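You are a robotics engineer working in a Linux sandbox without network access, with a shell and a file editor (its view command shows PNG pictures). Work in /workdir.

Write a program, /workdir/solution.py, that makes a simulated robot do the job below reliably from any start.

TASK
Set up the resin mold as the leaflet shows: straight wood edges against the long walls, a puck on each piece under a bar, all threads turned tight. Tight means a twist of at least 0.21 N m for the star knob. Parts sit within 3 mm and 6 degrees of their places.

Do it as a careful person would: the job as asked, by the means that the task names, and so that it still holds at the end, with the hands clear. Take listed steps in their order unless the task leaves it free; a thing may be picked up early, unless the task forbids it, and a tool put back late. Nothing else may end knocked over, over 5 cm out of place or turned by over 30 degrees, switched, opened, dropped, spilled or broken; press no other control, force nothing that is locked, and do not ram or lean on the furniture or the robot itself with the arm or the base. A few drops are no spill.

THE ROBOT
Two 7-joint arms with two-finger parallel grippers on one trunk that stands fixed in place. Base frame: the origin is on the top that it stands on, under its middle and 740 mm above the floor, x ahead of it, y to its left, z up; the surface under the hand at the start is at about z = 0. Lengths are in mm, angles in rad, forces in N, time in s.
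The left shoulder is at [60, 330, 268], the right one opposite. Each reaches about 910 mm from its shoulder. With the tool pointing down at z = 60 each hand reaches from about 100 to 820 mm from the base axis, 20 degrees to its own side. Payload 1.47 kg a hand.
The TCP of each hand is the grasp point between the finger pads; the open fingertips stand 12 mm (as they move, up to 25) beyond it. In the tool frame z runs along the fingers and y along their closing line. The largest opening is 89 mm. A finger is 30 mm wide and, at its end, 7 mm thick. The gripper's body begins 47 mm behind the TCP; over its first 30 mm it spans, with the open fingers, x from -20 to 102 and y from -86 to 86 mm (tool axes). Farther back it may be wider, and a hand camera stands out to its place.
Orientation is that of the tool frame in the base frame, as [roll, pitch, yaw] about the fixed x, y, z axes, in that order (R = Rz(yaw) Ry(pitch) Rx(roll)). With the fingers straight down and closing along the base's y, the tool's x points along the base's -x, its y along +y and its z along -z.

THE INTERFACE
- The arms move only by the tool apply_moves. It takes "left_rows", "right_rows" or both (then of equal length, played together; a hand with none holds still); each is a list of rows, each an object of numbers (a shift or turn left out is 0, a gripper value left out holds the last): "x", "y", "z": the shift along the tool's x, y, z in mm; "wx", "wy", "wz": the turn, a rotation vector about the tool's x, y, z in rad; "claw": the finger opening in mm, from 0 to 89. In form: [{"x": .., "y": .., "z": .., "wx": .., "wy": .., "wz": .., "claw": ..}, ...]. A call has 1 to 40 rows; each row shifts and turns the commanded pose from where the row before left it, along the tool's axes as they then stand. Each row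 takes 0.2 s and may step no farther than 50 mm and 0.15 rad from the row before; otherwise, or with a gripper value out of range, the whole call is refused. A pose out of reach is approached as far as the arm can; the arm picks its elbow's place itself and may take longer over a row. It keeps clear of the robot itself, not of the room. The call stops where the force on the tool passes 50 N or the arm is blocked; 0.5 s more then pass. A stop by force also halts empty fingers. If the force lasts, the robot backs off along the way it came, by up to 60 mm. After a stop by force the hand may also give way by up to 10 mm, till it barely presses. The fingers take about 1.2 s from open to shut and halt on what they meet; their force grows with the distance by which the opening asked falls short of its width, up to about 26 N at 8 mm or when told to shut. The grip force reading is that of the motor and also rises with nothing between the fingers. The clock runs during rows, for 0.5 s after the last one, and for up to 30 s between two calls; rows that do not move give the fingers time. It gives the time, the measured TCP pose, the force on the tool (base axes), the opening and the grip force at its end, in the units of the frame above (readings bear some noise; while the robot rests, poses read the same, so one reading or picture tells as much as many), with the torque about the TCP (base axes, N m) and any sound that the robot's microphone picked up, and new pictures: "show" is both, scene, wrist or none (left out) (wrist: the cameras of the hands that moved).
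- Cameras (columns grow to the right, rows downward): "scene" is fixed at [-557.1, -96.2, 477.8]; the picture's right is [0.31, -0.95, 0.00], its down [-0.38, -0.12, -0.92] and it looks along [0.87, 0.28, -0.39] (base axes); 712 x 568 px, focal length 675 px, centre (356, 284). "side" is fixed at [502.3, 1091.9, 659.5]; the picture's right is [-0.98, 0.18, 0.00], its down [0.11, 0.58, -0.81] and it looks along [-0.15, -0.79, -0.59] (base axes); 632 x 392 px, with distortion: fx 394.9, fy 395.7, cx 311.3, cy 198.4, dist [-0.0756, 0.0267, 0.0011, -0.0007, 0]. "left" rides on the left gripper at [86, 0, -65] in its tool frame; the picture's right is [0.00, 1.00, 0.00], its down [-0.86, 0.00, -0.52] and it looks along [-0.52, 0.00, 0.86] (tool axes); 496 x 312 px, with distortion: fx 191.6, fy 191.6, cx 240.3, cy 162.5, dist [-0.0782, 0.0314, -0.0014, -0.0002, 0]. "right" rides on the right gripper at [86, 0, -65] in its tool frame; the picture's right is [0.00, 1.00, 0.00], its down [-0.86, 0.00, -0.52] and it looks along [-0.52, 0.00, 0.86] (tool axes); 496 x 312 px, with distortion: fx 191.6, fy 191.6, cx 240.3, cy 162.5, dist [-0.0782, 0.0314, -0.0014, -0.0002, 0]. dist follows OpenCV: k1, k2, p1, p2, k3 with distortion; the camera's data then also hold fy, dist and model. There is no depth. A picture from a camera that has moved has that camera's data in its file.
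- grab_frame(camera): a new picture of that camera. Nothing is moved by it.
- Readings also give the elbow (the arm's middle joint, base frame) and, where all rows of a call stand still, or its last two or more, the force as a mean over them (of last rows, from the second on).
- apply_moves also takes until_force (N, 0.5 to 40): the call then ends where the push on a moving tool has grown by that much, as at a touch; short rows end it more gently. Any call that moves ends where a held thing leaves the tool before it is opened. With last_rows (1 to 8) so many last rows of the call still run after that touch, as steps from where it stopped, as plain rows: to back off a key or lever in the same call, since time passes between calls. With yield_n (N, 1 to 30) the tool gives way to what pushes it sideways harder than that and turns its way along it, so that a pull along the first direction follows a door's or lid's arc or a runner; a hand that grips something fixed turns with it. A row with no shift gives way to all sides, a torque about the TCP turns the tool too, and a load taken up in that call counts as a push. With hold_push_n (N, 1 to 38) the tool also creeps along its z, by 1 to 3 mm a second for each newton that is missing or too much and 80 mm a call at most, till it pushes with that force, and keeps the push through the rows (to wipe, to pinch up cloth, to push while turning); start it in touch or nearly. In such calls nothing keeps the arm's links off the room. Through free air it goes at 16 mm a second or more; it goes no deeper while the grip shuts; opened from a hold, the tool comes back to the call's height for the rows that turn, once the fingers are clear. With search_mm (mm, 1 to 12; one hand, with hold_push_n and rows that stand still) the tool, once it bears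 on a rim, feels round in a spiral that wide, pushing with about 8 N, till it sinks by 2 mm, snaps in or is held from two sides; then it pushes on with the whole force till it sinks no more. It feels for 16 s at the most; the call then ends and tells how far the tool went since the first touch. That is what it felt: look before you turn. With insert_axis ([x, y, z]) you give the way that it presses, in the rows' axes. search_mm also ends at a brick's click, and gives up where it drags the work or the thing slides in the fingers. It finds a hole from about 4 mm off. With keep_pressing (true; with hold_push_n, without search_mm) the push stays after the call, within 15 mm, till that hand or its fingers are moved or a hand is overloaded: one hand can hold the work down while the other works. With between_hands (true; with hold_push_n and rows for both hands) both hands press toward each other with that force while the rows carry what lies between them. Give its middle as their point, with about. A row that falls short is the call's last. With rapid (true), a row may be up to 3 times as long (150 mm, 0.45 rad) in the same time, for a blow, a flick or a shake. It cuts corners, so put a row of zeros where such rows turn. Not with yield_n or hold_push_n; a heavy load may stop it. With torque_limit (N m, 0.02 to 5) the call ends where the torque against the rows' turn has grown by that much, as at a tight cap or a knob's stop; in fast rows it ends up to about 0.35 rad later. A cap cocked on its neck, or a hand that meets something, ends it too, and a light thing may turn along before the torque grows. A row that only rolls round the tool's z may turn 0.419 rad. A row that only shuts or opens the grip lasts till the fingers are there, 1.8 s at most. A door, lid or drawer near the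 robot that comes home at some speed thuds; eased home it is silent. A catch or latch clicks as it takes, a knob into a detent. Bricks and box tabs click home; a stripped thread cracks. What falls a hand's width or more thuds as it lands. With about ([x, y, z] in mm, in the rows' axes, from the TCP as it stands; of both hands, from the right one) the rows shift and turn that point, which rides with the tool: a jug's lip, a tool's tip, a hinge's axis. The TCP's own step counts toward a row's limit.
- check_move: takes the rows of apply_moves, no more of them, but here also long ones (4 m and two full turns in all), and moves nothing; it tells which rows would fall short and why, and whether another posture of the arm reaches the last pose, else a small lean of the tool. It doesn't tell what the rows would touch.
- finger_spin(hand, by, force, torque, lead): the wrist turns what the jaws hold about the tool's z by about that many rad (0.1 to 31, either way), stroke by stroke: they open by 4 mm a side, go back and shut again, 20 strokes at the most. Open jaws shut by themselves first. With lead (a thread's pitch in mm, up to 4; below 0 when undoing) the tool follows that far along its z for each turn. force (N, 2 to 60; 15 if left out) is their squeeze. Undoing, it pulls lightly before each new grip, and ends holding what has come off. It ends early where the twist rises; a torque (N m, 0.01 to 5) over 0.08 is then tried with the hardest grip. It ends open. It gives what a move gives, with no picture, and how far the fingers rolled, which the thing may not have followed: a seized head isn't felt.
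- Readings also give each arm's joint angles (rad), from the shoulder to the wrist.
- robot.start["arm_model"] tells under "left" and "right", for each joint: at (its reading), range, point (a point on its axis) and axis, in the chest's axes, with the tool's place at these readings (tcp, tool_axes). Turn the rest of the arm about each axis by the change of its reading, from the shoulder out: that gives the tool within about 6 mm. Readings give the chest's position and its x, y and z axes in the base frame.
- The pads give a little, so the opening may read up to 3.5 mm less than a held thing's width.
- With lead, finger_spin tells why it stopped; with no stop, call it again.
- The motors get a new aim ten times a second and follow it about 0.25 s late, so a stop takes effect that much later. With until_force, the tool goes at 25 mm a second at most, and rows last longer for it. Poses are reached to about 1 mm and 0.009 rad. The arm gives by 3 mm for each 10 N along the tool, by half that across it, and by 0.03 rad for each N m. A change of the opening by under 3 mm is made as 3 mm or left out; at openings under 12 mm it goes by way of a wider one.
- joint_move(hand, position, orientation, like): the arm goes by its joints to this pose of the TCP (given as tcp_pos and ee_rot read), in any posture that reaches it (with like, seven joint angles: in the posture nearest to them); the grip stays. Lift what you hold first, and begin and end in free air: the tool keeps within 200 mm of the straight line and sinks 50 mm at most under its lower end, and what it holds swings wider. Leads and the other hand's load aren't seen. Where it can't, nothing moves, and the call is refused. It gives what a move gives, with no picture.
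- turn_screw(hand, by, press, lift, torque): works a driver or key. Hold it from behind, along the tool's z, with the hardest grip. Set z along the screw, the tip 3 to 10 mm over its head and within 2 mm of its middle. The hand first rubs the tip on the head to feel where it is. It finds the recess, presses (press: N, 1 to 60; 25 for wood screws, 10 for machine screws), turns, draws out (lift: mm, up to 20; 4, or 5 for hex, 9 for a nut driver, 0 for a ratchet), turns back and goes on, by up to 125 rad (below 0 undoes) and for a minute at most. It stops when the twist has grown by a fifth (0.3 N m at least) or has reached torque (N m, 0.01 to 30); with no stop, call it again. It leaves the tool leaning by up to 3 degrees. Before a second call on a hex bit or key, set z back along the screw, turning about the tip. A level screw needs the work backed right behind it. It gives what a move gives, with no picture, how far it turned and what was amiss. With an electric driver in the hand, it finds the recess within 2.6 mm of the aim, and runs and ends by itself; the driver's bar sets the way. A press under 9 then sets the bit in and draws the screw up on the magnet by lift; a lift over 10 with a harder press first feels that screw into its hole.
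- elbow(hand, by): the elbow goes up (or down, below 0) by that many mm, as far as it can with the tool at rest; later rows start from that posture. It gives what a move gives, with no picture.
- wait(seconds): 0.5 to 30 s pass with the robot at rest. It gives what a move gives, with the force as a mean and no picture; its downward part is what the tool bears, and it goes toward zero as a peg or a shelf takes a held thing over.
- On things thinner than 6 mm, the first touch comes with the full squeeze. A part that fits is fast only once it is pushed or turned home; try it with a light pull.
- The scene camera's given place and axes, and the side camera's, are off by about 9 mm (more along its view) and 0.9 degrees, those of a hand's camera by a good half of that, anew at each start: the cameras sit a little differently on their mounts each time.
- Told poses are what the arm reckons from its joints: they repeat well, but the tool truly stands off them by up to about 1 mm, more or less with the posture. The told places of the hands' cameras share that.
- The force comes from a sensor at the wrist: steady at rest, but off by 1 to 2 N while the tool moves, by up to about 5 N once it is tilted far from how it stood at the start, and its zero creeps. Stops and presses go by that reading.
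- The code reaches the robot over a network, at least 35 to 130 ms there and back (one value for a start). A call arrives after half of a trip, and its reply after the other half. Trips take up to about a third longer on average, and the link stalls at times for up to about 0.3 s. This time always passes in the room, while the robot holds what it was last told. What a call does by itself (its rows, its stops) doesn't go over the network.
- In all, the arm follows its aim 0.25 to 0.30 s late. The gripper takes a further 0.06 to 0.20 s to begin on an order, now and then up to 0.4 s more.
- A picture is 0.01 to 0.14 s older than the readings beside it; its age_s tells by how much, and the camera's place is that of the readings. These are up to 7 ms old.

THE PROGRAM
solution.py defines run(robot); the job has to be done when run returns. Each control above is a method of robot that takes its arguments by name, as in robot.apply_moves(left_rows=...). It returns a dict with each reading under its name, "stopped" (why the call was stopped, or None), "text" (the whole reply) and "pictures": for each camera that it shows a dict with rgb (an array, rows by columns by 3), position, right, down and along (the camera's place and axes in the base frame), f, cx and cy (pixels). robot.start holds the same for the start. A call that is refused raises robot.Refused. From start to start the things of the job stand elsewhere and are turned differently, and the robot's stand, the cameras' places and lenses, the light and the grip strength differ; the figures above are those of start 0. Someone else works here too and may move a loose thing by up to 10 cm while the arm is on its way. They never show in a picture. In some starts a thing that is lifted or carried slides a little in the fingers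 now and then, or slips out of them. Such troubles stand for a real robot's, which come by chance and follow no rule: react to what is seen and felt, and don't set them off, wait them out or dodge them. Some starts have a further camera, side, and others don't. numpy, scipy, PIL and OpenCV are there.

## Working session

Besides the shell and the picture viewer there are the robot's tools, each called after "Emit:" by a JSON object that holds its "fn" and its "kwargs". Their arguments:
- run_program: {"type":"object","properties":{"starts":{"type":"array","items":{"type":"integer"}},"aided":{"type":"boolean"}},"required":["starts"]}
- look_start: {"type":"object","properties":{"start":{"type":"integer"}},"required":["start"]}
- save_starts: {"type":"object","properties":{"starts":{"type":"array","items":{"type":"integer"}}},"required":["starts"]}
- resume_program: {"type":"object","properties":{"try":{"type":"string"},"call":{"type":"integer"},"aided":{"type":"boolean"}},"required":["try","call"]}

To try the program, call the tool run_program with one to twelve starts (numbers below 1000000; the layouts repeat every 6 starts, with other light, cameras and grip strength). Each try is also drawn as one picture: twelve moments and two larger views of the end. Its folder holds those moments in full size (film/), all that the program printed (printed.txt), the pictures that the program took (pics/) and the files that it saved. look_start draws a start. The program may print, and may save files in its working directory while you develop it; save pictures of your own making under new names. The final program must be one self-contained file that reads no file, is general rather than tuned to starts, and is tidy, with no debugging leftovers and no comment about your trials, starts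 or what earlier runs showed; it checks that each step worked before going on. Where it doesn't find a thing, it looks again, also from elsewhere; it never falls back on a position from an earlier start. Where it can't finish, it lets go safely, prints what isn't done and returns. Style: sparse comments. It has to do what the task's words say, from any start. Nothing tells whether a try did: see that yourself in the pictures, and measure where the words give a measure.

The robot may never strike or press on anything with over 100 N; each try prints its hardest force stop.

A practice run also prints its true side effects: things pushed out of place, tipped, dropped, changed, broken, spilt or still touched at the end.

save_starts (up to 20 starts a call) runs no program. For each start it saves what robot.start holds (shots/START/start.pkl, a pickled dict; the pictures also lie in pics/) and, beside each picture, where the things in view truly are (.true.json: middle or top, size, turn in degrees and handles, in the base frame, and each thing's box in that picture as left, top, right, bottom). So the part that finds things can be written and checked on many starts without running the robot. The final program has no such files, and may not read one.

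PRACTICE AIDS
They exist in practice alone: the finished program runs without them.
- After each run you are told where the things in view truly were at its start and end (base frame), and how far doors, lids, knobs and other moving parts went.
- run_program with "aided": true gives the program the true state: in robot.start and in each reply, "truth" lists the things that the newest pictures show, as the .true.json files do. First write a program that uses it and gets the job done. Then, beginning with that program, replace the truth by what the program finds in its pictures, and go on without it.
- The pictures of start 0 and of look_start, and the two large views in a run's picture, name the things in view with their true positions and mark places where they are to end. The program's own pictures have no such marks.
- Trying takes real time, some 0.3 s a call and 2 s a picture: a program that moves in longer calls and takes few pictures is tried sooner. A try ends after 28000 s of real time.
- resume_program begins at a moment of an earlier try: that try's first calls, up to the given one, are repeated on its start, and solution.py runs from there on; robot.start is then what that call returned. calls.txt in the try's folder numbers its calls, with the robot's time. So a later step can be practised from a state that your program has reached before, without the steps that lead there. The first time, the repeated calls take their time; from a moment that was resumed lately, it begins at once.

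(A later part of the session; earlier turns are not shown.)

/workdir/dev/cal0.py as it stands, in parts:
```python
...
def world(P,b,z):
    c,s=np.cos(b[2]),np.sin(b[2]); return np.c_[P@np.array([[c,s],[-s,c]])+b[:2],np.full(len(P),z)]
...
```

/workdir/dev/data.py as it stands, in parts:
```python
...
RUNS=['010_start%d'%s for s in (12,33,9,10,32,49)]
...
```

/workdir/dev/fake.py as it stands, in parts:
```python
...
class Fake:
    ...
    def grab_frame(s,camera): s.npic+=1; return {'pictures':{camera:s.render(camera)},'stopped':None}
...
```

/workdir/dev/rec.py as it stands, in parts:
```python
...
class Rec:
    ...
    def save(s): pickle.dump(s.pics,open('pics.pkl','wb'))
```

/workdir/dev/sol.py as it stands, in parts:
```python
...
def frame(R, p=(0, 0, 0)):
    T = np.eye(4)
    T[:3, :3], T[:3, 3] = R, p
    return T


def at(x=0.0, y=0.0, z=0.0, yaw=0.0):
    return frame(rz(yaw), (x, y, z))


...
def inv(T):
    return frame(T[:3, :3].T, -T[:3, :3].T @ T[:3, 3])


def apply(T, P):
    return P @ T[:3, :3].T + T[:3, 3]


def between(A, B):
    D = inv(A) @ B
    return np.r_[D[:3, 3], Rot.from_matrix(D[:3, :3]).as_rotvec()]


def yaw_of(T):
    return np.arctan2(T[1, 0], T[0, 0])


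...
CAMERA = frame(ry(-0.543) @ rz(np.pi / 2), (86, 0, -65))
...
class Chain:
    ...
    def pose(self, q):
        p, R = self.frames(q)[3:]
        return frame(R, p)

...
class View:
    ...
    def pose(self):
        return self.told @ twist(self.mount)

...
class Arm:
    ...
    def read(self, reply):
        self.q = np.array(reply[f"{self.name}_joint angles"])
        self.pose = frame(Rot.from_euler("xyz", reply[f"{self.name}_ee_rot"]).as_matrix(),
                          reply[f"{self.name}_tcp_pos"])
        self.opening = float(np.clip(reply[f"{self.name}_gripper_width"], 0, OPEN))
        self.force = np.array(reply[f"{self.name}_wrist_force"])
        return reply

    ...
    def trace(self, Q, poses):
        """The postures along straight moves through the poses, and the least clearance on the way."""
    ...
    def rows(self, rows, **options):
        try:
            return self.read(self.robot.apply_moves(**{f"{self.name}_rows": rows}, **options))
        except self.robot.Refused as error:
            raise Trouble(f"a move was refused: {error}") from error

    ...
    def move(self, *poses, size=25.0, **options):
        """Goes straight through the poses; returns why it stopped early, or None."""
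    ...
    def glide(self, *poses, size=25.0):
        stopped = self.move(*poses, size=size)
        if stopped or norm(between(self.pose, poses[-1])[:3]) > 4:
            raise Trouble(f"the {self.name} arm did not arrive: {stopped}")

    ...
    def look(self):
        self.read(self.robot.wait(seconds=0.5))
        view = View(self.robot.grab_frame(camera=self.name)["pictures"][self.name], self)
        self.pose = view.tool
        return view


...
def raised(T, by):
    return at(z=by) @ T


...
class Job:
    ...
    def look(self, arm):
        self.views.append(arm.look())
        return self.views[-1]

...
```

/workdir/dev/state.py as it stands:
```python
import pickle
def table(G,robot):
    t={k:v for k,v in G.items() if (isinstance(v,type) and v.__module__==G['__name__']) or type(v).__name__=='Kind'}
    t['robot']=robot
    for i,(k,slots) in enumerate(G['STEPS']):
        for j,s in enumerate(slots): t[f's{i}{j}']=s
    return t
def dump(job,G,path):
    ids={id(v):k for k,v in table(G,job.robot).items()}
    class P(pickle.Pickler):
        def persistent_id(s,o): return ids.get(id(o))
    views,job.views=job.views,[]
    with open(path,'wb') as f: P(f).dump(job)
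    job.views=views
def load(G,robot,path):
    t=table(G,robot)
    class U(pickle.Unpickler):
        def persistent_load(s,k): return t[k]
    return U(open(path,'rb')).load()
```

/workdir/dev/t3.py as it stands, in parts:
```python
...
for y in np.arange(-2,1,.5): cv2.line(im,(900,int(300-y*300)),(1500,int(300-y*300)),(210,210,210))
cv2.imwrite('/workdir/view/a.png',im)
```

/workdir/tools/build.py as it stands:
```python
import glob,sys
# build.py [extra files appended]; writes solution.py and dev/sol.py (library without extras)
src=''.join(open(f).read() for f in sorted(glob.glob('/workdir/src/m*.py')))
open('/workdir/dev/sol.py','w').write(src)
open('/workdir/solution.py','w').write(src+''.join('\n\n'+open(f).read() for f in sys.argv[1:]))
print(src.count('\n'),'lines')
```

```bash
cd /workdir/runs/011_start3; tail -19 trace.txt | cut -c1-330; cat > /workdir/tools/pics.py <<'E'
import sys,pickle,cv2,numpy as np
# pics.py run cols scale idx... -> view/a.png
run,cols,sc=sys.argv[1],int(sys.argv[2]),float(sys.argv[3])
import glob
P=pickle.load(open(glob.glob(f'/workdir/runs/{run}*/pics.pkl')[0],'rb'))
idx=[]
for a in sys.argv[4:]: idx+=list(range(len(P))[slice(*[int(x) if x else None for x in a.split(':')])]) if ':' in a else [int(a)%len(P)]
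ims=[]
for i in idx:
    im=cv2.resize(np.uint8(P[i][1]['rgb']),None,fx=sc,fy=sc,interpolation=cv2.INTER_CUBIC if sc>1 else cv2.INTER_AREA); cv2.putText(im,f'{i} {P[i][0]} t{P[i][3]:.0f}',(4,14),0,.45,(255,255,0),1); ims.append(im)
ims+=[0*ims[0]]*(-len(ims)%cols)
cv2.imwrite('/workdir/view/a.png',np.vstack([np.hstack(ims[i:i+cols]) for i in range(0,len(ims),cols)])[...,::-1])
E
python /workdir/tools/pics.py 011 2 1.4 -4:
```

```text
67 t=131.5 grab_frame right {} real=0.7
68 t=136.7 joint_move right {} real=3.8 p=[158.5, 47.4, 143.0] F=[0.6, -0.1, 0.5] T=[0.04, 0.09, 0.0] w=89.0 g=0.2 q=[1.17, -0.14, 0.15, 2.46, 0.03, 0.83, -0.99] like=[1.19, -0.15, 0.13, 2.46, 0.02, 0.82, -0.98]
69 t=137.8 wait  {'seconds': 0.5} real=0.8
70 t=137.8 grab_frame right {} real=0.9
71 t=139.8 apply_moves right {'right_rows': 2} real=1.5 p=[158.6, 46.4, 142.8] F=[0.5, -0.2, 0.1] T=[0.05, 0.08, 0.0] w=32.0 g=0.1 q=[1.17, -0.15, 0.15, 2.46, 0.03, 0.82, -0.99]
72 t=141.3 apply_moves right {'right_rows': 4} real=1.2 p=[158.6, 47.0, 78.2] F=[0.4, -0.1, 0.5] T=[0.03, 0.07, 0.0] w=32.0 g=0.1 q=[1.15, 0.01, 0.16, 2.52, -0.01, 0.61, -0.95]
73 t=142.4 wait  {'seconds': 0.5} real=0.9
74 t=142.4 grab_frame right {} real=0.7
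75 t=145.1 apply_moves right {'right_rows': 9, 'until_force': 6} real=2.0 p=[158.8, 47.4, 43.2] F=[0.3, 0.0, -0.4] T=[0.01, 0.05, 0.0] w=32.0 g=0.0 q=[1.15, 0.11, 0.16, 2.54, -0.03, 0.5, -0.94]
76 t=146.7 apply_moves right {'right_rows': 2} real=2.1 p=[158.7, 47.2, 43.1] F=[0.0, -0.1, -0.3] T=[-0.12, -0.1, -0.02] w=19.8 g=27.5 q=[1.15, 0.11, 0.16, 2.54, -0.03, 0.5, -0.94]
77 t=148.8 apply_moves right {'right_rows': 7} real=3.3 p=[157.8, 46.2, 142.4] F=[0.1, -0.2, -2.5] T=[0.05, 0.02, 0.01] w=19.8 g=27.8 q=[1.14, -0.15, 0.18, 2.47, 0.03, 0.82, -0.98]
78 t=151.1 joint_move right {} real=3.5 p=[395.4, -208.4, 142.9] F=[0.2, 0.2, -2.1] T=[-0.01, 0.03, 0.0] w=19.8 g=28.4 q=[0.37, -0.26, -0.02, 2.57, -0.01, 0.83, -2.08] like=[0.36, -0.26, -0.01, 2.57, -0.0, 0.83, -2.08]
79 t=152.2 wait  {'seconds': 0.5} real=1.4
80 t=152.2 grab_frame right {} real=0.6
81 t=153.7 apply_moves right {'right_rows': 3} real=1.7 p=[395.3, -207.7, 125.6] F=[-0.1, 0.3, -2.1] T=[-0.03, -0.01, 0.01] w=19.8 g=28.3 q=[0.38, -0.22, -0.03, 2.59, 0.0, 0.77, -2.1]
82 t=154.8 wait  {'seconds': 0.5} real=1.4
83 t=154.8 grab_frame right {} real=0.9
84 t=156.0 apply_moves right {'right_rows': 2} real=1.5 p=[395.9, -208.5, 125.0] F=[0.4, -0.2, -2.0] T=[0.05, 0.07, 0.01] w=19.8 g=27.6 q=[0.37, -0.21, -0.03, 2.59, 0.0, 0.77, -2.1]
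85 t=158.5 apply_moves right {'right_rows': 31, 'until_force': 6} real=3.4 p=[396.3, -207.8, 120.6] F=[0.2, -0.3, -1.7] T=[0.05, 0.03, 0.0] w=19.8 g=28.3 q=[0.38, -0.2, -0.03, 2.6, 0.0, 0.75, -2.1] STOP stopped in row 9 (right hand): the force on the tool changed by as much as was asked; the commanded pose now lies on the row's 
```

View /workdir/view/a.png

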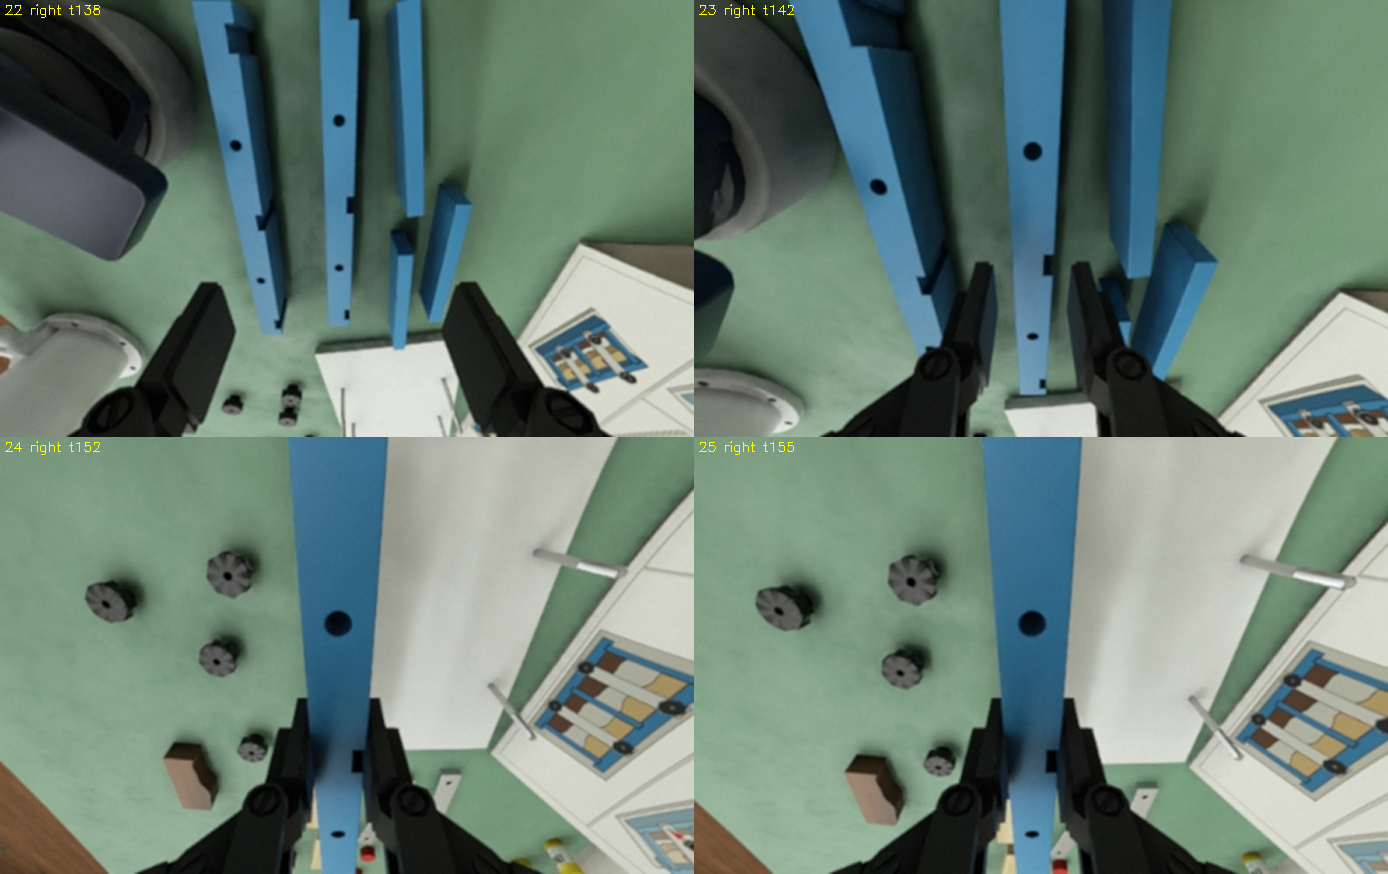

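```bash
cd /workdir/runs/011_start3; tail -1 trace.txt | cut -c200-; python - <<'E'
import sys; sys.path.insert(0,'/workdir/dev')
from data import *
import state,sol
class R: pass
job=state.load(vars(sol),R(),'state67.pkl')
print(job.world.base[:3,3],np.degrees(yaw_of(job.world.base)))
E
python /workdir/tools/pics.py 011 4 .7 10:22
```

```text
TOP stopped in row 9 (right hand): the force on the tool changed by as much as was asked; the commanded pose now lies on the row's line, as far along as the tool got
[ 439.352 -155.948    0.   ] -40.393203713410706
```

View /workdir/view/a.png

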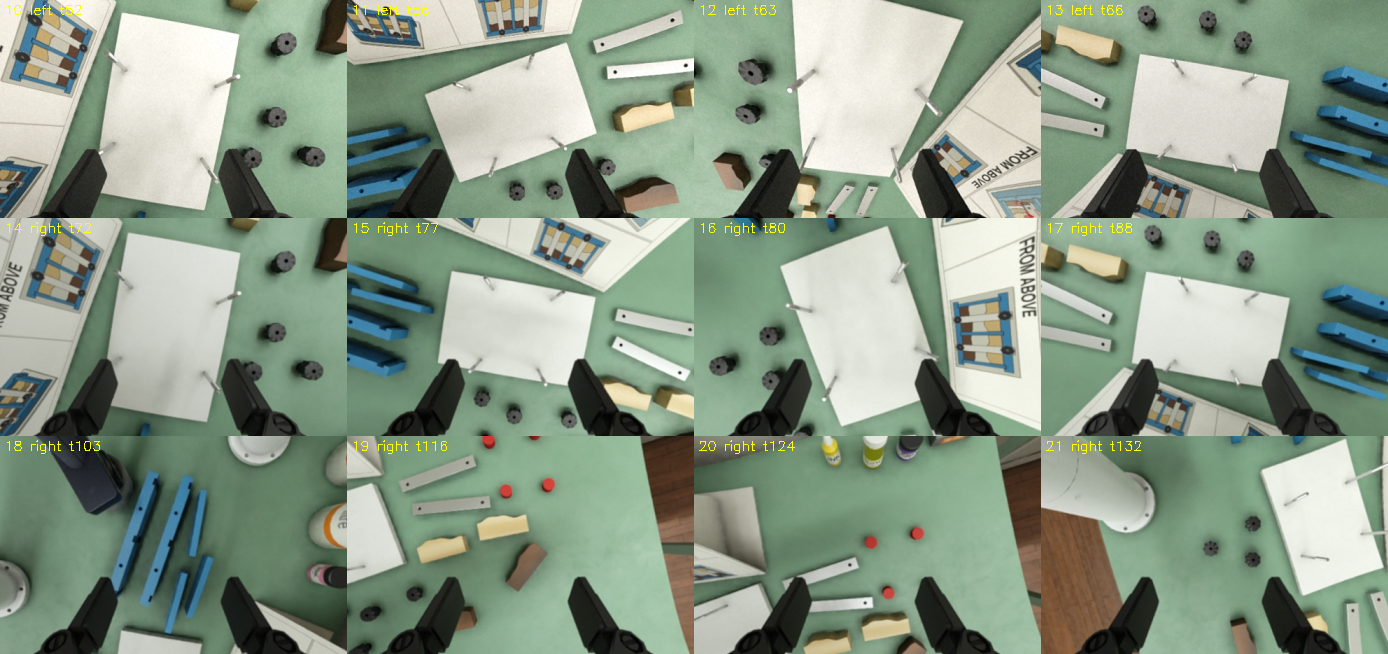

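```bash
cd /workdir; cat > dev/head.py <<'E'
def boot(robot,path):
    import sys; sys.path.insert(0,'/workdir/dev')
    from rec import Rec
    import state
    np.set_printoptions(precision=2,suppress=True,linewidth=200)
    robot=Rec(robot); job=state.load(globals(),robot,'/workdir/runs/'+path)
    for a in job.arms: a.read(robot.start)
    return robot,job
E
cat > dev/x_ins.py <<'E'
def run(robot):
    robot,job=boot(robot,'011_start3/state67.pkl'); arm=job.arms[1]; B=job.world.base
    arm.look(); T0=arm.pose.copy(); print('T0',apply(inv(B),T0[:3,3]))
    def probe(dx,dy):
        T=at(*(B[:3,:3]@[dx,dy,0]))@T0
        arm.glide(raised(arm.pose,T0[2,3]+4-arm.pose[2,3]),raised(T,4),T,size=10); f0=arm.force; p0=apply(inv(B),arm.pose[:3,3])
        s=arm.move(raised(T,-10),size=1,until_force=5)
        print((dx,dy),'from',p0[:2],'stop' if s else 'free',apply(inv(B),arm.pose[:3,3]),'dF',B[:3,:3].T@(arm.force-f0),'tq',B[:3,:3].T@robot.last['right_torque'])
    for d in [(0,0),(0,.7),(0,1.4),(0,2.1),(0,-.7),(0,-1.4),(.7,.7),(1.4,.7),(2.1,.7),(-.7,.7),(-1.4,.7),(0,3),(0,4)]: probe(*d)
    robot.save()
E
python tools/build.py dev/head.py dev/x_ins.py
```

```text
1324 lines
```

Emit:
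{"fn": "resume_program", "kwargs": {"try": "011_start3", "call": 84}}

```text
start 3: the program ran to its end; ended at 208 s after 28 calls; force stops 0; side effects: river long is still touched; picture: runs/012_start3/film.png
truly, at the start (base frame, mm): mold base middle [440.0, -156.0, 40.0], turned -40.0 degrees; long wall middle [119.0, -5.0, 20.0], turned -50.0 degrees; long wall middle [159.0, 48.0, 20.0], turned -49.0 degrees; cross wall middle [271.0, 5.0, 20.0], turned 45.0 degrees; cross wall middle [267.0, 59.0, 20.0], turned 42.0 degrees; cross wall middle [159.0, 116.0, 20.0], turned 50.0 degrees; walnut piece middle [432.0, -466.0, 12.0], turned -46.0 degrees; red puck middle [804.0, -346.0, 8.0], turned -61.0 degrees; walnut piece middle [616.0, -542.0, 12.0], turned -7.0 degrees; red puck middle [785.0, -500.0, 8.0], turned -17.0 degrees; maple piece middle [563.0, -375.0, 12.0], turned -45.0 degrees; red puck middle [730.0, -431.0, 8.0], turned -10.0 degrees; maple piece middle [664.0, -462.0, 12.0], turned -49.0 degrees; red puck middle [868.0, -420.0, 8.0], turned -33.0 degrees; clamp bar middle [647.0, -344.0, 5.0], turned 35.0 degrees; clamp bar middle [691.0, -285.0, 5.0], turned 48.0 degrees
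truly, at the end (base frame, mm): mold base middle [439.0, -156.0, 40.0], turned -40.0 degrees; long wall middle [119.0, -5.0, 20.0], turned -50.0 degrees; long wall middle [399.0, -206.0, 99.0], turned -40.0 degrees; cross wall middle [271.0, 5.0, 20.0], turned 45.0 degrees; cross wall middle [267.0, 59.0, 20.0], turned 42.0 degrees; cross wall middle [159.0, 116.0, 20.0], turned 50.0 degrees; walnut piece middle [432.0, -466.0, 12.0], turned -46.0 degrees; red puck middle [804.0, -346.0, 8.0], turned -61.0 degrees; walnut piece middle [616.0, -542.0, 12.0], turned -7.0 degrees; red puck middle [785.0, -500.0, 8.0], turned -17.0 degrees; maple piece middle [563.0, -375.0, 12.0], turned -45.0 degrees; red puck middle [730.0, -431.0, 8.0], turned -10.0 degrees; maple piece middle [664.0, -462.0, 12.0], turned -49.0 degrees; red puck middle [868.0, -420.0, 8.0], turned -33.0 degrees; clamp bar middle [647.0, -344.0, 5.0], turned 35.0 degrees; clamp bar middle [691.0, -285.0, 5.0], turned 48.0 degrees
T0 [  0.83 -68.94 125.05]
(0, 0) from [  1.4  -68.08] free [  0.36 -68.56 115.9 ] dF [0.25 0.48 0.  ] tq [ 0.03  0.05 -0.02]
(0, 0.7) from [  0.69 -68.02] free [  1.03 -68.26 115.4 ] dF [ 0.4  -0.32  0.  ] tq [0.02 0.04 0.01]
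(0, 1.4) from [  0.82 -67.25] free [  0.3  -67.56 115.2 ] dF [ 0.15  0.13 -0.4 ] tq [-0.05  0.05  0.  ]
(0, 2.1) from [  1.2  -66.93] stop [  1.12 -67.13 120.4 ] dF [-0.03 -0.42  0.  ] tq [0.03 0.04 0.01]
(0, -0.7) from [  0.63 -69.65] free [  0.85 -68.67 115.8 ] dF [0.14 2.61 0.3 ] tq [ 0.07  0.06 -0.05]
(0, -1.4) from [  0.52 -71.06] stop [  0.41 -69.7  120.  ] dF [-0.85  2.69  0.5 ] tq [ 0.13  0.07 -0.05]
(0.7, 0.7) from [  1.31 -69.2 ] free [  1.14 -68.55 115.1 ] dF [-0.62  0.26 -0.1 ] tq [0.   0.09 0.  ]
(1.4, 0.7) from [  2.66 -68.18] stop [  2.25 -68.   121.3 ] dF [ 0.14 -0.01  0.  ] tq [0.01 0.07 0.01]
(2.1, 0.7) from [  3.3  -68.16] stop [  3.75 -67.91 122.  ] dF [0.08 0.06 0.2 ] tq [-0.05  0.04  0.01]
(-0.7, 0.7) from [ -0.49 -68.63] free [ -0.18 -68.23 114.7 ] dF [0.02 0.28 0.4 ] tq [-0.04  0.02  0.01]
(-1.4, 0.7) from [  0.1  -68.26] free [ -0.48 -68.49 115.9 ] dF [0.59 0.24 0.2 ] tq [-0.01  0.08  0.02]
(0, 3) from [  0.41 -65.37] stop [  0.43 -66.01 122.1 ] dF [-0.15 -0.13  0.1 ] tq [-0.02  0.02  0.  ]
(0, 4) from [  1.36 -64.95] stop [  1.2 -64.3 122. ] dF [ 0.14 -0.01  0.  ] tq [-0.    0.05  0.01]
```

```bash
cd /workdir; cat > dev/x_ins.py <<'E'
def run(robot):
    robot,job=boot(robot,'011_start3/state67.pkl'); arm=job.arms[1]; B=job.world.base
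    arm.look(); T0=arm.pose.copy(); T0[:3,3]=apply(B,np.array([.3,-68.3,125]))
    def probe(dx,dy,yaw=0):
        T=at(*(B[:3,:3]@[dx,dy,0]))@T0@at(yaw=yaw)
        arm.glide(raised(arm.pose,T0[2,3]+4-arm.pose[2,3]),raised(T,4),T,size=10); f0=arm.force; p0=apply(inv(B),arm.pose[:3,3])
        s=arm.move(raised(T,-10),size=1,until_force=5)
        print((dx,dy,yaw),'from',p0[:2],'stop' if s else 'free',apply(inv(B),arm.pose[:3,3]),'dF',B[:3,:3].T@(arm.force-f0))
        t=robot.t; r=arm.rows([{}]*2,hold_push_n=10,search_mm=3)
        print('   ',round(robot.t-t,1),apply(inv(B),arm.pose[:3,3]),'dF',B[:3,:3].T@(arm.force-f0),r['stopped'],'|',' | '.join(l for l in r['text'].splitlines() if not l.startswith(('left_','right_','chest','time_s'))))
    for d in [(0,1.5),(2.2,0),(0,-2.5),(0,0,.03)]: probe(*d)
    arm.look()
    robot.save()
E
python tools/build.py dev/head.py dev/x_ins.py
```

```text
1324 lines
```

Emit:
{"fn": "resume_program", "kwargs": {"try": "011_start3", "call": 84}}

```text
start 3: the program ran to its end; ended at 208 s after 16 calls; force stops 0; side effects: river long is still touched; picture: runs/013_start3/film.png
truly, at the start (base frame, mm): mold base middle [440.0, -156.0, 40.0], turned -40.0 degrees; long wall middle [119.0, -5.0, 20.0], turned -50.0 degrees; long wall middle [159.0, 48.0, 20.0], turned -49.0 degrees; cross wall middle [271.0, 5.0, 20.0], turned 45.0 degrees; cross wall middle [267.0, 59.0, 20.0], turned 42.0 degrees; cross wall middle [159.0, 116.0, 20.0], turned 50.0 degrees; walnut piece middle [432.0, -466.0, 12.0], turned -46.0 degrees; red puck middle [804.0, -346.0, 8.0], turned -61.0 degrees; walnut piece middle [616.0, -542.0, 12.0], turned -7.0 degrees; red puck middle [785.0, -500.0, 8.0], turned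 -17.0 degrees; maple piece middle [563.0, -375.0, 12.0], turned -45.0 degrees; red puck middle [730.0, -431.0, 8.0], turned -10.0 degrees; maple piece middle [664.0, -462.0, 12.0], turned -49.0 degrees; red puck middle [868.0, -420.0, 8.0], turned -33.0 degrees; clamp bar middle [647.0, -344.0, 5.0], turned 35.0 degrees; clamp bar middle [691.0, -285.0, 5.0], turned 48.0 degrees
truly, at the end (base frame, mm): mold base middle [437.0, -163.0, 40.0], turned -41.0 degrees; long wall middle [119.0, -5.0, 20.0], turned -50.0 degrees; long wall middle [397.0, -203.0, 96.0], turned -40.0 degrees; cross wall middle [271.0, 5.0, 20.0], turned 45.0 degrees; cross wall middle [267.0, 59.0, 20.0], turned 42.0 degrees; cross wall middle [159.0, 116.0, 20.0], turned 50.0 degrees; walnut piece middle [432.0, -466.0, 12.0], turned -46.0 degrees; red puck middle [804.0, -346.0, 8.0], turned -61.0 degrees; walnut piece middle [616.0, -542.0, 12.0], turned -7.0 degrees; red puck middle [785.0, -500.0, 8.0], turned -17.0 degrees; maple piece middle [563.0, -375.0, 12.0], turned -45.0 degrees; red puck middle [730.0, -431.0, 8.0], turned -10.0 degrees; maple piece middle [664.0, -462.0, 12.0], turned -49.0 degrees; red puck middle [868.0, -420.0, 8.0], turned -33.0 degrees; clamp bar middle [647.0, -344.0, 5.0], turned 35.0 degrees; clamp bar middle [691.0, -285.0, 5.0], turned 48.0 degrees
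(0, 1.5, 0) from [  0.6 -65.6] free [  0.07 -66.98 114.9 ] dF [ 0.08  0.06 -0.3 ]
    11.5 [  2.34 -73.97  57.2 ] dF [-0.04 -3.19 13.5 ] None | right joints allow a turn about the tool's z of: [5.061, -0.873] | the right tool went since the first touch: [-3.3, -6.6, -0.5]
(2.2, 0, 0) from [  1.43 -68.58] stop [  1.01 -69.32 121.3 ] dF [-0.11 -0.49 -2.2 ]
    8.3 [ -0.68 -72.73 116.1 ] dF [ 0.42 -0.96 -2.3 ] stopped in row 2 (right hand): it sank and bears again, or is held from two sides; the commanded pose is now the measured one | right joints allow a turn about the tool's z of: [5.934, -1.047] | the right tool went since the first touch: [-4.4, -1.7, -5.0] | stopped in row 2 (right hand): it sank and bears again, or is held from two sides; the commanded pose is now the measured one
(0, -2.5, 0) from [  0.62 -70.71] stop [  0.64 -70.43 124.  ] dF [0.22 0.05 0.4 ]
    7.7 [ -1.96 -71.85 113.3 ] dF [ 0.13  0.77 -0.9 ] stopped in row 2 (right hand): it sank and bears again, or is held from two sides; the commanded pose is now the measured one | right joints allow a turn about the tool's z of: [5.934, -1.047] | the right tool went since the first touch: [-3.7, 0.6, -10.1] | stopped in row 2 (right hand): it sank and bears again, or is held from two sides; the commanded pose is now the measured one
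(0, 0, 0.03) from [  0.34 -68.84] stop [  0.1  -67.47 123.1 ] dF [ 0.17 -0.51  0.2 ]
    7.5 [ -0.82 -63.   116.6 ] dF [-0.14  0.01 -0.4 ] stopped in row 2 (right hand): it sank and bears again, or is held from two sides; the commanded pose is now the measured one | right joints allow a turn about the tool's z of: [5.236, -0.873] | the right tool went since the first touch: [1.3, 3.9, -6.0] | stopped in row 2 (right hand): it sank and bears again, or is held from two sides; the commanded pose is now the measured one
```

```bash
cd /workdir; cat > dev/x_ins.py <<'E'
def run(robot):
    robot,job=boot(robot,'011_start3/state67.pkl'); arm=job.arms[1]
    def pose():
        p=robot.grab_frame(camera='right')['pictures']['right']
        return frame(Rot.from_matrix(np.array([p["right"], p["down"], p["along"]]).T).as_matrix(),p['position'])@inv(CAMERA)
    T0=pose(); cmd=np.zeros(6)
    def do(rows,tag,**k):
        nonlocal cmd
        r=arm.rows(rows,**k); cmd+=np.array([[w.get(a,0) for a in ('x','y','z','wx','wy','wz')] for w in rows]).sum(0)
        print(tag,(between(T0,pose())-cmd)*[1,1,1,1e3,1e3,1e3],'read',(between(T0,arm.pose)-cmd)[:3],arm.q)
    do([{'z':-10}],'up'); do([{}]*3,'still'); do([{'z':5}],'down5'); do([{'z':-5},{'z':5}],'updown'); do([{'z':-5},{'z':5}],'updown')
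    do([{'z':-5},{}]+[{'z':1}]*5,'up slowdown'); do([{'z':-5},{}]+[{'z':1}]*5,'up slowdown'); do([{'z':-5},{}]+[{'z':1}]*5,'up slowdown uf',until_force=5)
    for i in range(4): do([{'x':.4}],'x+.4')
    for i in range(4): do([{'x':-.4}],'x-.4')
    for i in range(4): do([{'y':.4}],'y+.4')
    for i in range(4): do([{'y':-.4}],'y-.4')
    for i in range(3): do([{'z':-5,'x':.4,'y':.4},{}]+[{'z':1}]*5,'up xy+.4 slowdown')
    for i in range(3): do([{'z':-5,'x':-.4,'y':-.4},{}]+[{'z':1}]*5,'up xy-.4 slowdown')
    for i in range(3): do([{'z':-5,'x':5,'y':5},{}]+[{'z':1,'x':-1,'y':-1}]*5,'diag')
    for i in range(2): do([{'z':-5,'x':-5,'y':-5},{}]+[{'z':1,'x':1,'y':1}]*5,'diag2')
E
python tools/build.py dev/head.py dev/x_ins.py
```

```text
1324 lines
```

Emit:
{"fn": "resume_program", "kwargs": {"try": "011_start3", "call": 84}}

```text
start 3: the program ran to its end; ended at 209 s after 71 calls; force stops 0; side effects: river long is still touched; picture: runs/014_start3/film.png
truly, at the start (base frame, mm): mold base middle [440.0, -156.0, 40.0], turned -40.0 degrees; long wall middle [119.0, -5.0, 20.0], turned -50.0 degrees; long wall middle [159.0, 48.0, 20.0], turned -49.0 degrees; cross wall middle [271.0, 5.0, 20.0], turned 45.0 degrees; cross wall middle [267.0, 59.0, 20.0], turned 42.0 degrees; cross wall middle [159.0, 116.0, 20.0], turned 50.0 degrees; walnut piece middle [432.0, -466.0, 12.0], turned -46.0 degrees; red puck middle [804.0, -346.0, 8.0], turned -61.0 degrees; walnut piece middle [616.0, -542.0, 12.0], turned -7.0 degrees; red puck middle [785.0, -500.0, 8.0], turned -17.0 degrees; maple piece middle [563.0, -375.0, 12.0], turned -45.0 degrees; red puck middle [730.0, -431.0, 8.0], turned -10.0 degrees; maple piece middle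 [664.0, -462.0, 12.0], turned -49.0 degrees; red puck middle [868.0, -420.0, 8.0], turned -33.0 degrees; clamp bar middle [647.0, -344.0, 5.0], turned 35.0 degrees; clamp bar middle [691.0, -285.0, 5.0], turned 48.0 degrees
truly, at the end (base frame, mm): mold base middle [440.0, -156.0, 40.0], turned -40.0 degrees; long wall middle [119.0, -5.0, 20.0], turned -50.0 degrees; long wall middle [396.0, -208.0, 107.0], turned -40.0 degrees; cross wall middle [271.0, 5.0, 20.0], turned 45.0 degrees; cross wall middle [267.0, 59.0, 20.0], turned 42.0 degrees; cross wall middle [159.0, 116.0, 20.0], turned 50.0 degrees; walnut piece middle [432.0, -466.0, 12.0], turned -46.0 degrees; red puck middle [804.0, -346.0, 8.0], turned -61.0 degrees; walnut piece middle [616.0, -542.0, 12.0], turned -7.0 degrees; red puck middle [785.0, -500.0, 8.0], turned -17.0 degrees; maple piece middle [563.0, -375.0, 12.0], turned -45.0 degrees; red puck middle [730.0, -431.0, 8.0], turned -10.0 degrees; maple piece middle [664.0, -462.0, 12.0], turned -49.0 degrees; red puck middle [868.0, -420.0, 8.0], turned -33.0 degrees; clamp bar middle [647.0, -344.0, 5.0], turned 35.0 degrees; clamp bar middle [691.0, -285.0, 5.0], turned 48.0 degrees
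ead [-0.55  1.53 -0.76] [ 0.38 -0.23 -0.03  2.58  0.    0.79 -2.1 ]
x-.4 [ 0.36  0.73 -0.5  -0.54 -0.04  0.18] read [-0.13  1.39 -0.66] [ 0.38 -0.23 -0.03  2.58  0.    0.79 -2.1 ]
x-.4 [ 0.05 -0.13  0.21 -0.59  0.12  0.42] read [-0.53  0.61  0.03] [ 0.38 -0.23 -0.03  2.59  0.    0.78 -2.1 ]
y+.4 [ 0.26  1.02 -0.52 -0.44 -0.24 -0.11] read [-0.02  1.89 -0.66] [ 0.38 -0.22 -0.03  2.58  0.    0.78 -2.1 ]
y+.4 [ 0.27  0.46 -0.41 -0.51 -0.23  0.15] read [-0.01  1.34 -0.56] [ 0.38 -0.22 -0.03  2.58  0.    0.78 -2.1 ]
y+.4 [ 0.2   0.13 -0.42 -0.51 -0.26  0.15] read [-0.01  0.94 -0.56] [ 0.38 -0.22 -0.03  2.58  0.    0.78 -2.1 ]
y+.4 [ 0.2  -0.27 -0.41 -0.51 -0.23  0.15] read [-0.09  0.61 -0.56] [ 0.38 -0.22 -0.03  2.58  0.    0.78 -2.1 ]
y-.4 [ 0.28  0.06 -0.41 -0.51 -0.19  0.15] read [-0.01  0.94 -0.56] [ 0.38 -0.22 -0.03  2.58  0.    0.78 -2.1 ]
y-.4 [ 0.2   0.53 -0.41 -0.51 -0.23  0.15] read [-0.09  1.41 -0.56] [ 0.38 -0.22 -0.03  2.58  0.    0.78 -2.1 ]
y-.4 [ 0.27  0.86 -0.41 -0.51 -0.23  0.15] read [-0.01  1.74 -0.56] [ 0.38 -0.22 -0.03  2.58  0.    0.78 -2.1 ]
y-.4 [ 0.04 -0.11  0.19 -0.62 -0.11  0.31] read [-0.17  0.57  0.23] [ 0.38 -0.23 -0.03  2.59  0.    0.78 -2.1 ]
up xy+.4 slowdown [ 0.1   0.68  0.09 -0.56 -0.15  0.01] read [-0.18  1.55 -0.16] [ 0.38 -0.23 -0.03  2.58  0.    0.78 -2.1 ]
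up xy+.4 slowdown [-0.3   0.29 -0.01 -0.64 -0.19 -0.01] read [-0.51  1.08 -0.26] [ 0.38 -0.23 -0.03  2.58  0.    0.78 -2.1 ]
up xy+.4 slowdown [ 0.03  0.57  0.21 -0.45 -0.08  0.01] read [-0.4   1.44 -0.16] [ 0.38 -0.22 -0.03  2.58  0.    0.78 -2.09]
up xy-.4 slowdown [-0.44  0.35  0.1  -0.04 -0.02  0.28] read [-0.78  0.92 -0.06] [ 0.38 -0.22 -0.03  2.58  0.    0.78 -2.1 ]
up xy-.4 slowdown [ 0.2   0.42  0.2  -0.04 -0.02  0.28] read [-0.14  0.98  0.24] [ 0.38 -0.23 -0.03  2.58  0.    0.78 -2.1 ]
up xy-.4 slowdown [-0.16  0.42  0.28 -0.34 -0.21  0.27] read [-0.64  1.1  -0.27] [ 0.38 -0.23 -0.03  2.58  0.    0.78 -2.1 ]
diag [ 0.11  0.71  0.3  -0.02 -0.05  0.25] read [-0.31  1.48  0.03] [ 0.38 -0.22 -0.03  2.58  0.    0.78 -2.1 ]
diag [ 0.32  0.66 -0.21 -0.23 -0.21  0.34] read [-0.08  1.29 -0.47] [ 0.38 -0.23 -0.03  2.58  0.    0.78 -2.1 ]
diag [ 0.11  0.58  0.09 -0.13 -0.18  0.18] read [-0.23  1.27 -0.07] [ 0.38 -0.23 -0.03  2.58  0.    0.78 -2.1 ]
diag2 [-0.02  0.48  0.18 -0.2  -0.2  -0.29] read [-0.37  1.26 -0.17] [ 0.38 -0.23 -0.03  2.58  0.    0.78 -2.1 ]
diag2 [ 0.01  0.19  0.18 -0.35 -0.21 -0.2 ] read [-0.27  0.92 -0.27] [ 0.38 -0.23 -0.04  2.59  0.    0.78 -2.1 ]
```

```bash
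cd /workdir; cut -c1-100 runs/014_start3/printed.txt | head -16; cat > dev/q.py <<'E'
import pickle,numpy as np,sys
sys.path.insert(0,'/workdir/dev')
from data import *
P=pickle.load(open('/workdir/runs/011_start3/pics.pkl','rb'))
import re
lines=open('/workdir/runs/011_start3/trace.txt').read().splitlines()
print(P[-1][1].keys())
for h,p,w,t,_ in P[-4:]:
    T=frame(np.array([p["right"], p["down"], p["along"]]).T,p['position']); print(p['position'],p['right'],p['along'],(T@inv(CAMERA))[:3,3],Rot.from_matrix((T@inv(CAMERA))[:3,:3]).as_euler('xyz'))
E
python dev/q.py
```

```text
up [ 0.19 -0.03 -0.34 -1.25 -0.42  0.08] read [-0.34  0.5  -0.67] [ 0.37 -0.24 -0.03  2.58  0.    0.
still [ 0.29 -0.12 -0.11 -0.84 -0.12  0.13] read [-0.25  0.29 -0.27] [ 0.37 -0.24 -0.03  2.58  0.   
down5 [ 0.09  0.1  -0.21 -0.34 -0.15  0.15] read [-0.48  0.97 -0.17] [ 0.38 -0.23 -0.03  2.59  0.   
updown [-0.07  0.37 -0.41 -0.31 -0.07  0.17] read [-0.65  1.24 -0.47] [ 0.38 -0.23 -0.03  2.58  0.  
updown [-0.14  0.43 -0.5  -0.25 -0.05  0.14] read [-0.64  1.24 -0.67] [ 0.38 -0.23 -0.03  2.58  0.  
up slowdown [-0.05  0.22 -0.1  -0.02  0.03  0.07] read [-0.56  1.03 -0.17] [ 0.38 -0.23 -0.03  2.58 
up slowdown [ 0.11 -0.06 -0.4  -0.06  0.03  0.2 ] read [-0.39  0.76 -0.47] [ 0.38 -0.23 -0.03  2.59 
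up slowdown uf [ 0.11 -0.05 -0.   -0.11 -0.02  0.08] read [-0.4   0.76 -0.17] [ 0.38 -0.23 -0.03  2.
x+.4 [-0.38  0.04 -0.32 -0.47 -0.2   0.07] read [-0.81  0.9  -0.37] [ 0.38 -0.23 -0.03  2.59  0.    
x+.4 [ 0.09  0.79 -0.31 -1.03 -0.16  0.01] read [-0.55  1.53 -0.66] [ 0.38 -0.23 -0.03  2.58  0.    
x+.4 [-0.37  0.69 -0.2  -0.91 -0.04  0.23] read [-1.01  1.45 -0.66] [ 0.38 -0.23 -0.03  2.58  0.    
x+.4 [-0.08 -0.04  0.1  -0.55 -0.1   0.05] read [-0.58  0.74  0.04] [ 0.38 -0.23 -0.03  2.59  0.    
x-.4 [ 0.17 -0.05 -0.31 -0.77 -0.27  0.13] read [ 0.1   0.9  -0.36] [ 0.38 -0.23 -0.03  2.59  0.    
x-.4 [-0.12  0.79 -0.59 -0.44  0.01  0.17] read [-0.55  1.53 -0.76] [ 0.38 -0.23 -0.03  2.58  0.    
x-.4 [ 0.36  0.73 -0.5  -0.54 -0.04  0.18] read [-0.13  1.39 -0.66] [ 0.38 -0.23 -0.03  2.58  0.    
x-.4 [ 0.05 -0.13  0.21 -0.59  0.12  0.42] read [-0.53  0.61  0.03] [ 0.38 -0.23 -0.03  2.59  0.    
dict_keys(['position', 'right', 'down', 'along', 'f', 'cx', 'cy', 'fy', 'dist', 'model', 'age_s', 'rgb'])
[102.2 111.6 208. ] [ 0.763  0.647 -0.002] [ 0.332 -0.394 -0.857] [157.663  46.049 142.828] [-3.14  -0.002  2.274]
[101.8 112.7 143. ] [0.762 0.647 0.003] [ 0.339 -0.396 -0.854] [157.808  47.011  78.424] [3.139 0.005 2.274]
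[ 329.5 -151.8  207.7] [ 0.653  0.757 -0.003] [ 0.39  -0.339 -0.856] [ 394.495 -208.096  142.678] [-3.139 -0.     2.43 ]
[ 329.4 -152.8  191.4] [0.647 0.763 0.003] [ 0.392 -0.328 -0.86 ] [ 394.823 -207.971  125.831] [ 3.138 -0.007  2.438]
```

```bash
cd /workdir; cat > dev/q.py <<'E'
import pickle,numpy as np,sys,re,ast
sys.path.insert(0,'/workdir/dev')
from data import *
def tool(p): return frame(Rot.from_matrix(np.array([p["right"], p["down"], p["along"]]).T).as_matrix(),p['position'])@inv(CAMERA)
D={h:[] for h in('left','right')}
for s in range(52):
    d=pickle.load(open(f'/workdir/shots/{s}/start.pkl','rb'))
    for h in D:
        T=frame(Rot.from_euler('xyz',d[h+'_ee_rot']).as_matrix(),d[h+'_tcp_pos']); D[h].append(between(tool(d['pictures'][h]),T)*[1,1,1,1e3,1e3,1e3])
for h in D: print(h,np.mean(D[h],0),np.std(D[h],0))
for run in RUNS+['011_start3']:
    P=pickle.load(open(f'/workdir/runs/{run}/pics.pkl','rb'))[2:]; last={}; i=0; out={'left':[],'right':[]}
    for l in open(f'/workdir/runs/{run}/trace.txt'):
        w=l.split()
        m=re.search(r' p=(\[.*?\])',l)
        if m: last[w[3]]=np.array(ast.literal_eval(m.group(1)))
        if w[2]=='grab_frame':
            T=tool(P[i][1]); i+=1; e=last[w[3]]-T[:3,3]; out[w[3]].append(np.r_[e,T[:3,:3].T@e])
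    for h in out: print(run,h,len(out[h]),'mean',np.mean(out[h],0),'std',np.std(out[h],0))
print(np.array(out['right']))
E
python dev/q.py
```

```text
left [-0.301 -0.006 -0.01  -0.031  0.23  -0.295] [0.467 0.49  0.448 0.937 0.89  1.061]
right [-0.432  0.002 -0.456  0.018  0.145 -0.239] [0.964 0.512 0.556 0.989 1.049 1.114]
010_start12 left 4 mean [ 0.271  0.368  0.242 -0.161 -0.038 -0.241] std [0.067 0.193 0.234 0.306 0.36  0.235]
010_start12 right 4 mean [-0.266 -0.339  0.066 -0.28  -0.036 -0.065] std [0.192 0.281 0.378 0.417 0.221 0.378]
010_start33 left 4 mean [ 0.495 -0.227  0.056 -0.186 -0.228 -0.056] std [0.213 0.265 0.371 0.304 0.484 0.37 ]
010_start33 right 4 mean [-0.532  0.024  0.501 -0.274 -0.069 -0.5  ] std [0.231 0.194 0.07  0.389 0.381 0.07 ]
010_start9 left 4 mean [ 0.25   0.604  0.035 -0.408  0.012 -0.035] std [0.277 0.381 0.188 0.498 0.484 0.188]
010_start9 right 4 mean [ 0.026 -0.706  0.472 -0.29  -0.037 -0.472] std [0.213 0.22  0.083 0.547 0.456 0.083]
010_start10 left 4 mean [-0.246  0.269 -0.134 -0.298 -0.019  0.135] std [0.26  0.204 0.085 0.262 0.29  0.086]
010_start10 right 4 mean [ 0.535 -0.47   0.115 -0.442  0.036 -0.116] std [0.492 0.459 0.41  0.779 0.395 0.41 ]
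010_start32 left 4 mean [-0.364 -0.637 -0.119 -0.184  0.191  0.118] std [0.173 0.219 0.13  0.544 0.501 0.13 ]
010_start32 right 4 mean [-0.269  0.38   0.241 -0.122 -0.152 -0.24 ] std [0.353 0.374 0.293 0.566 0.35  0.293]
010_start49 left 4 mean [ 0.049  0.498  0.025 -0.204 -0.022 -0.025] std [0.132 0.161 0.091 0.34  0.369 0.092]
010_start49 right 4 mean [ 0.778 -0.417  0.311 -0.343 -0.021 -0.312] std [0.181 0.329 0.12  0.643 0.623 0.12 ]
011_start3 left 8 mean [-0.565  0.207 -0.221 -0.483  0.159  0.086] std [0.457 0.254 0.244 0.523 0.376 0.252]
011_start3 right 16 mean [ 0.538  0.164  0.155 -0.292  0.445 -0.254] std [0.411 0.568 0.243 0.396 0.541 0.305]
[[ 0.639  0.186  0.463 -0.459  0.484 -0.461]
 [ 0.538  0.223  0.11   0.461  0.356 -0.111]
 [-0.112  0.259  0.41  -0.227 -0.166 -0.41 ]
 [ 0.495  0.545  0.457 -0.72  -0.157 -0.457]
 [-0.325  0.516  0.044 -0.453 -0.282 -0.299]
 [ 0.464 -0.327 -0.184 -0.132  0.565  0.141]
 [ 1.05  -0.149  0.132 -0.509  0.835 -0.429]
 [ 0.755  0.761  0.534 -0.652 -0.272 -0.967]
 [ 1.321  0.551  0.082 -0.718  1.141 -0.488]
 [ 0.341 -1.361  0.328 -0.183  1.349 -0.473]
 [ 0.065  0.078  0.276  0.215 -0.035 -0.198]
 [ 0.339  0.027 -0.104 -0.177  0.308  0.022]
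 [ 0.837  1.356  0.171  0.493  1.516 -0.172]
 [ 0.8   -0.011 -0.225 -0.524  0.602  0.23 ]
 [ 0.908 -0.304  0.222 -0.886  0.362 -0.223]
 [ 0.485  0.269 -0.239 -0.197  0.518  0.24 ]]
```

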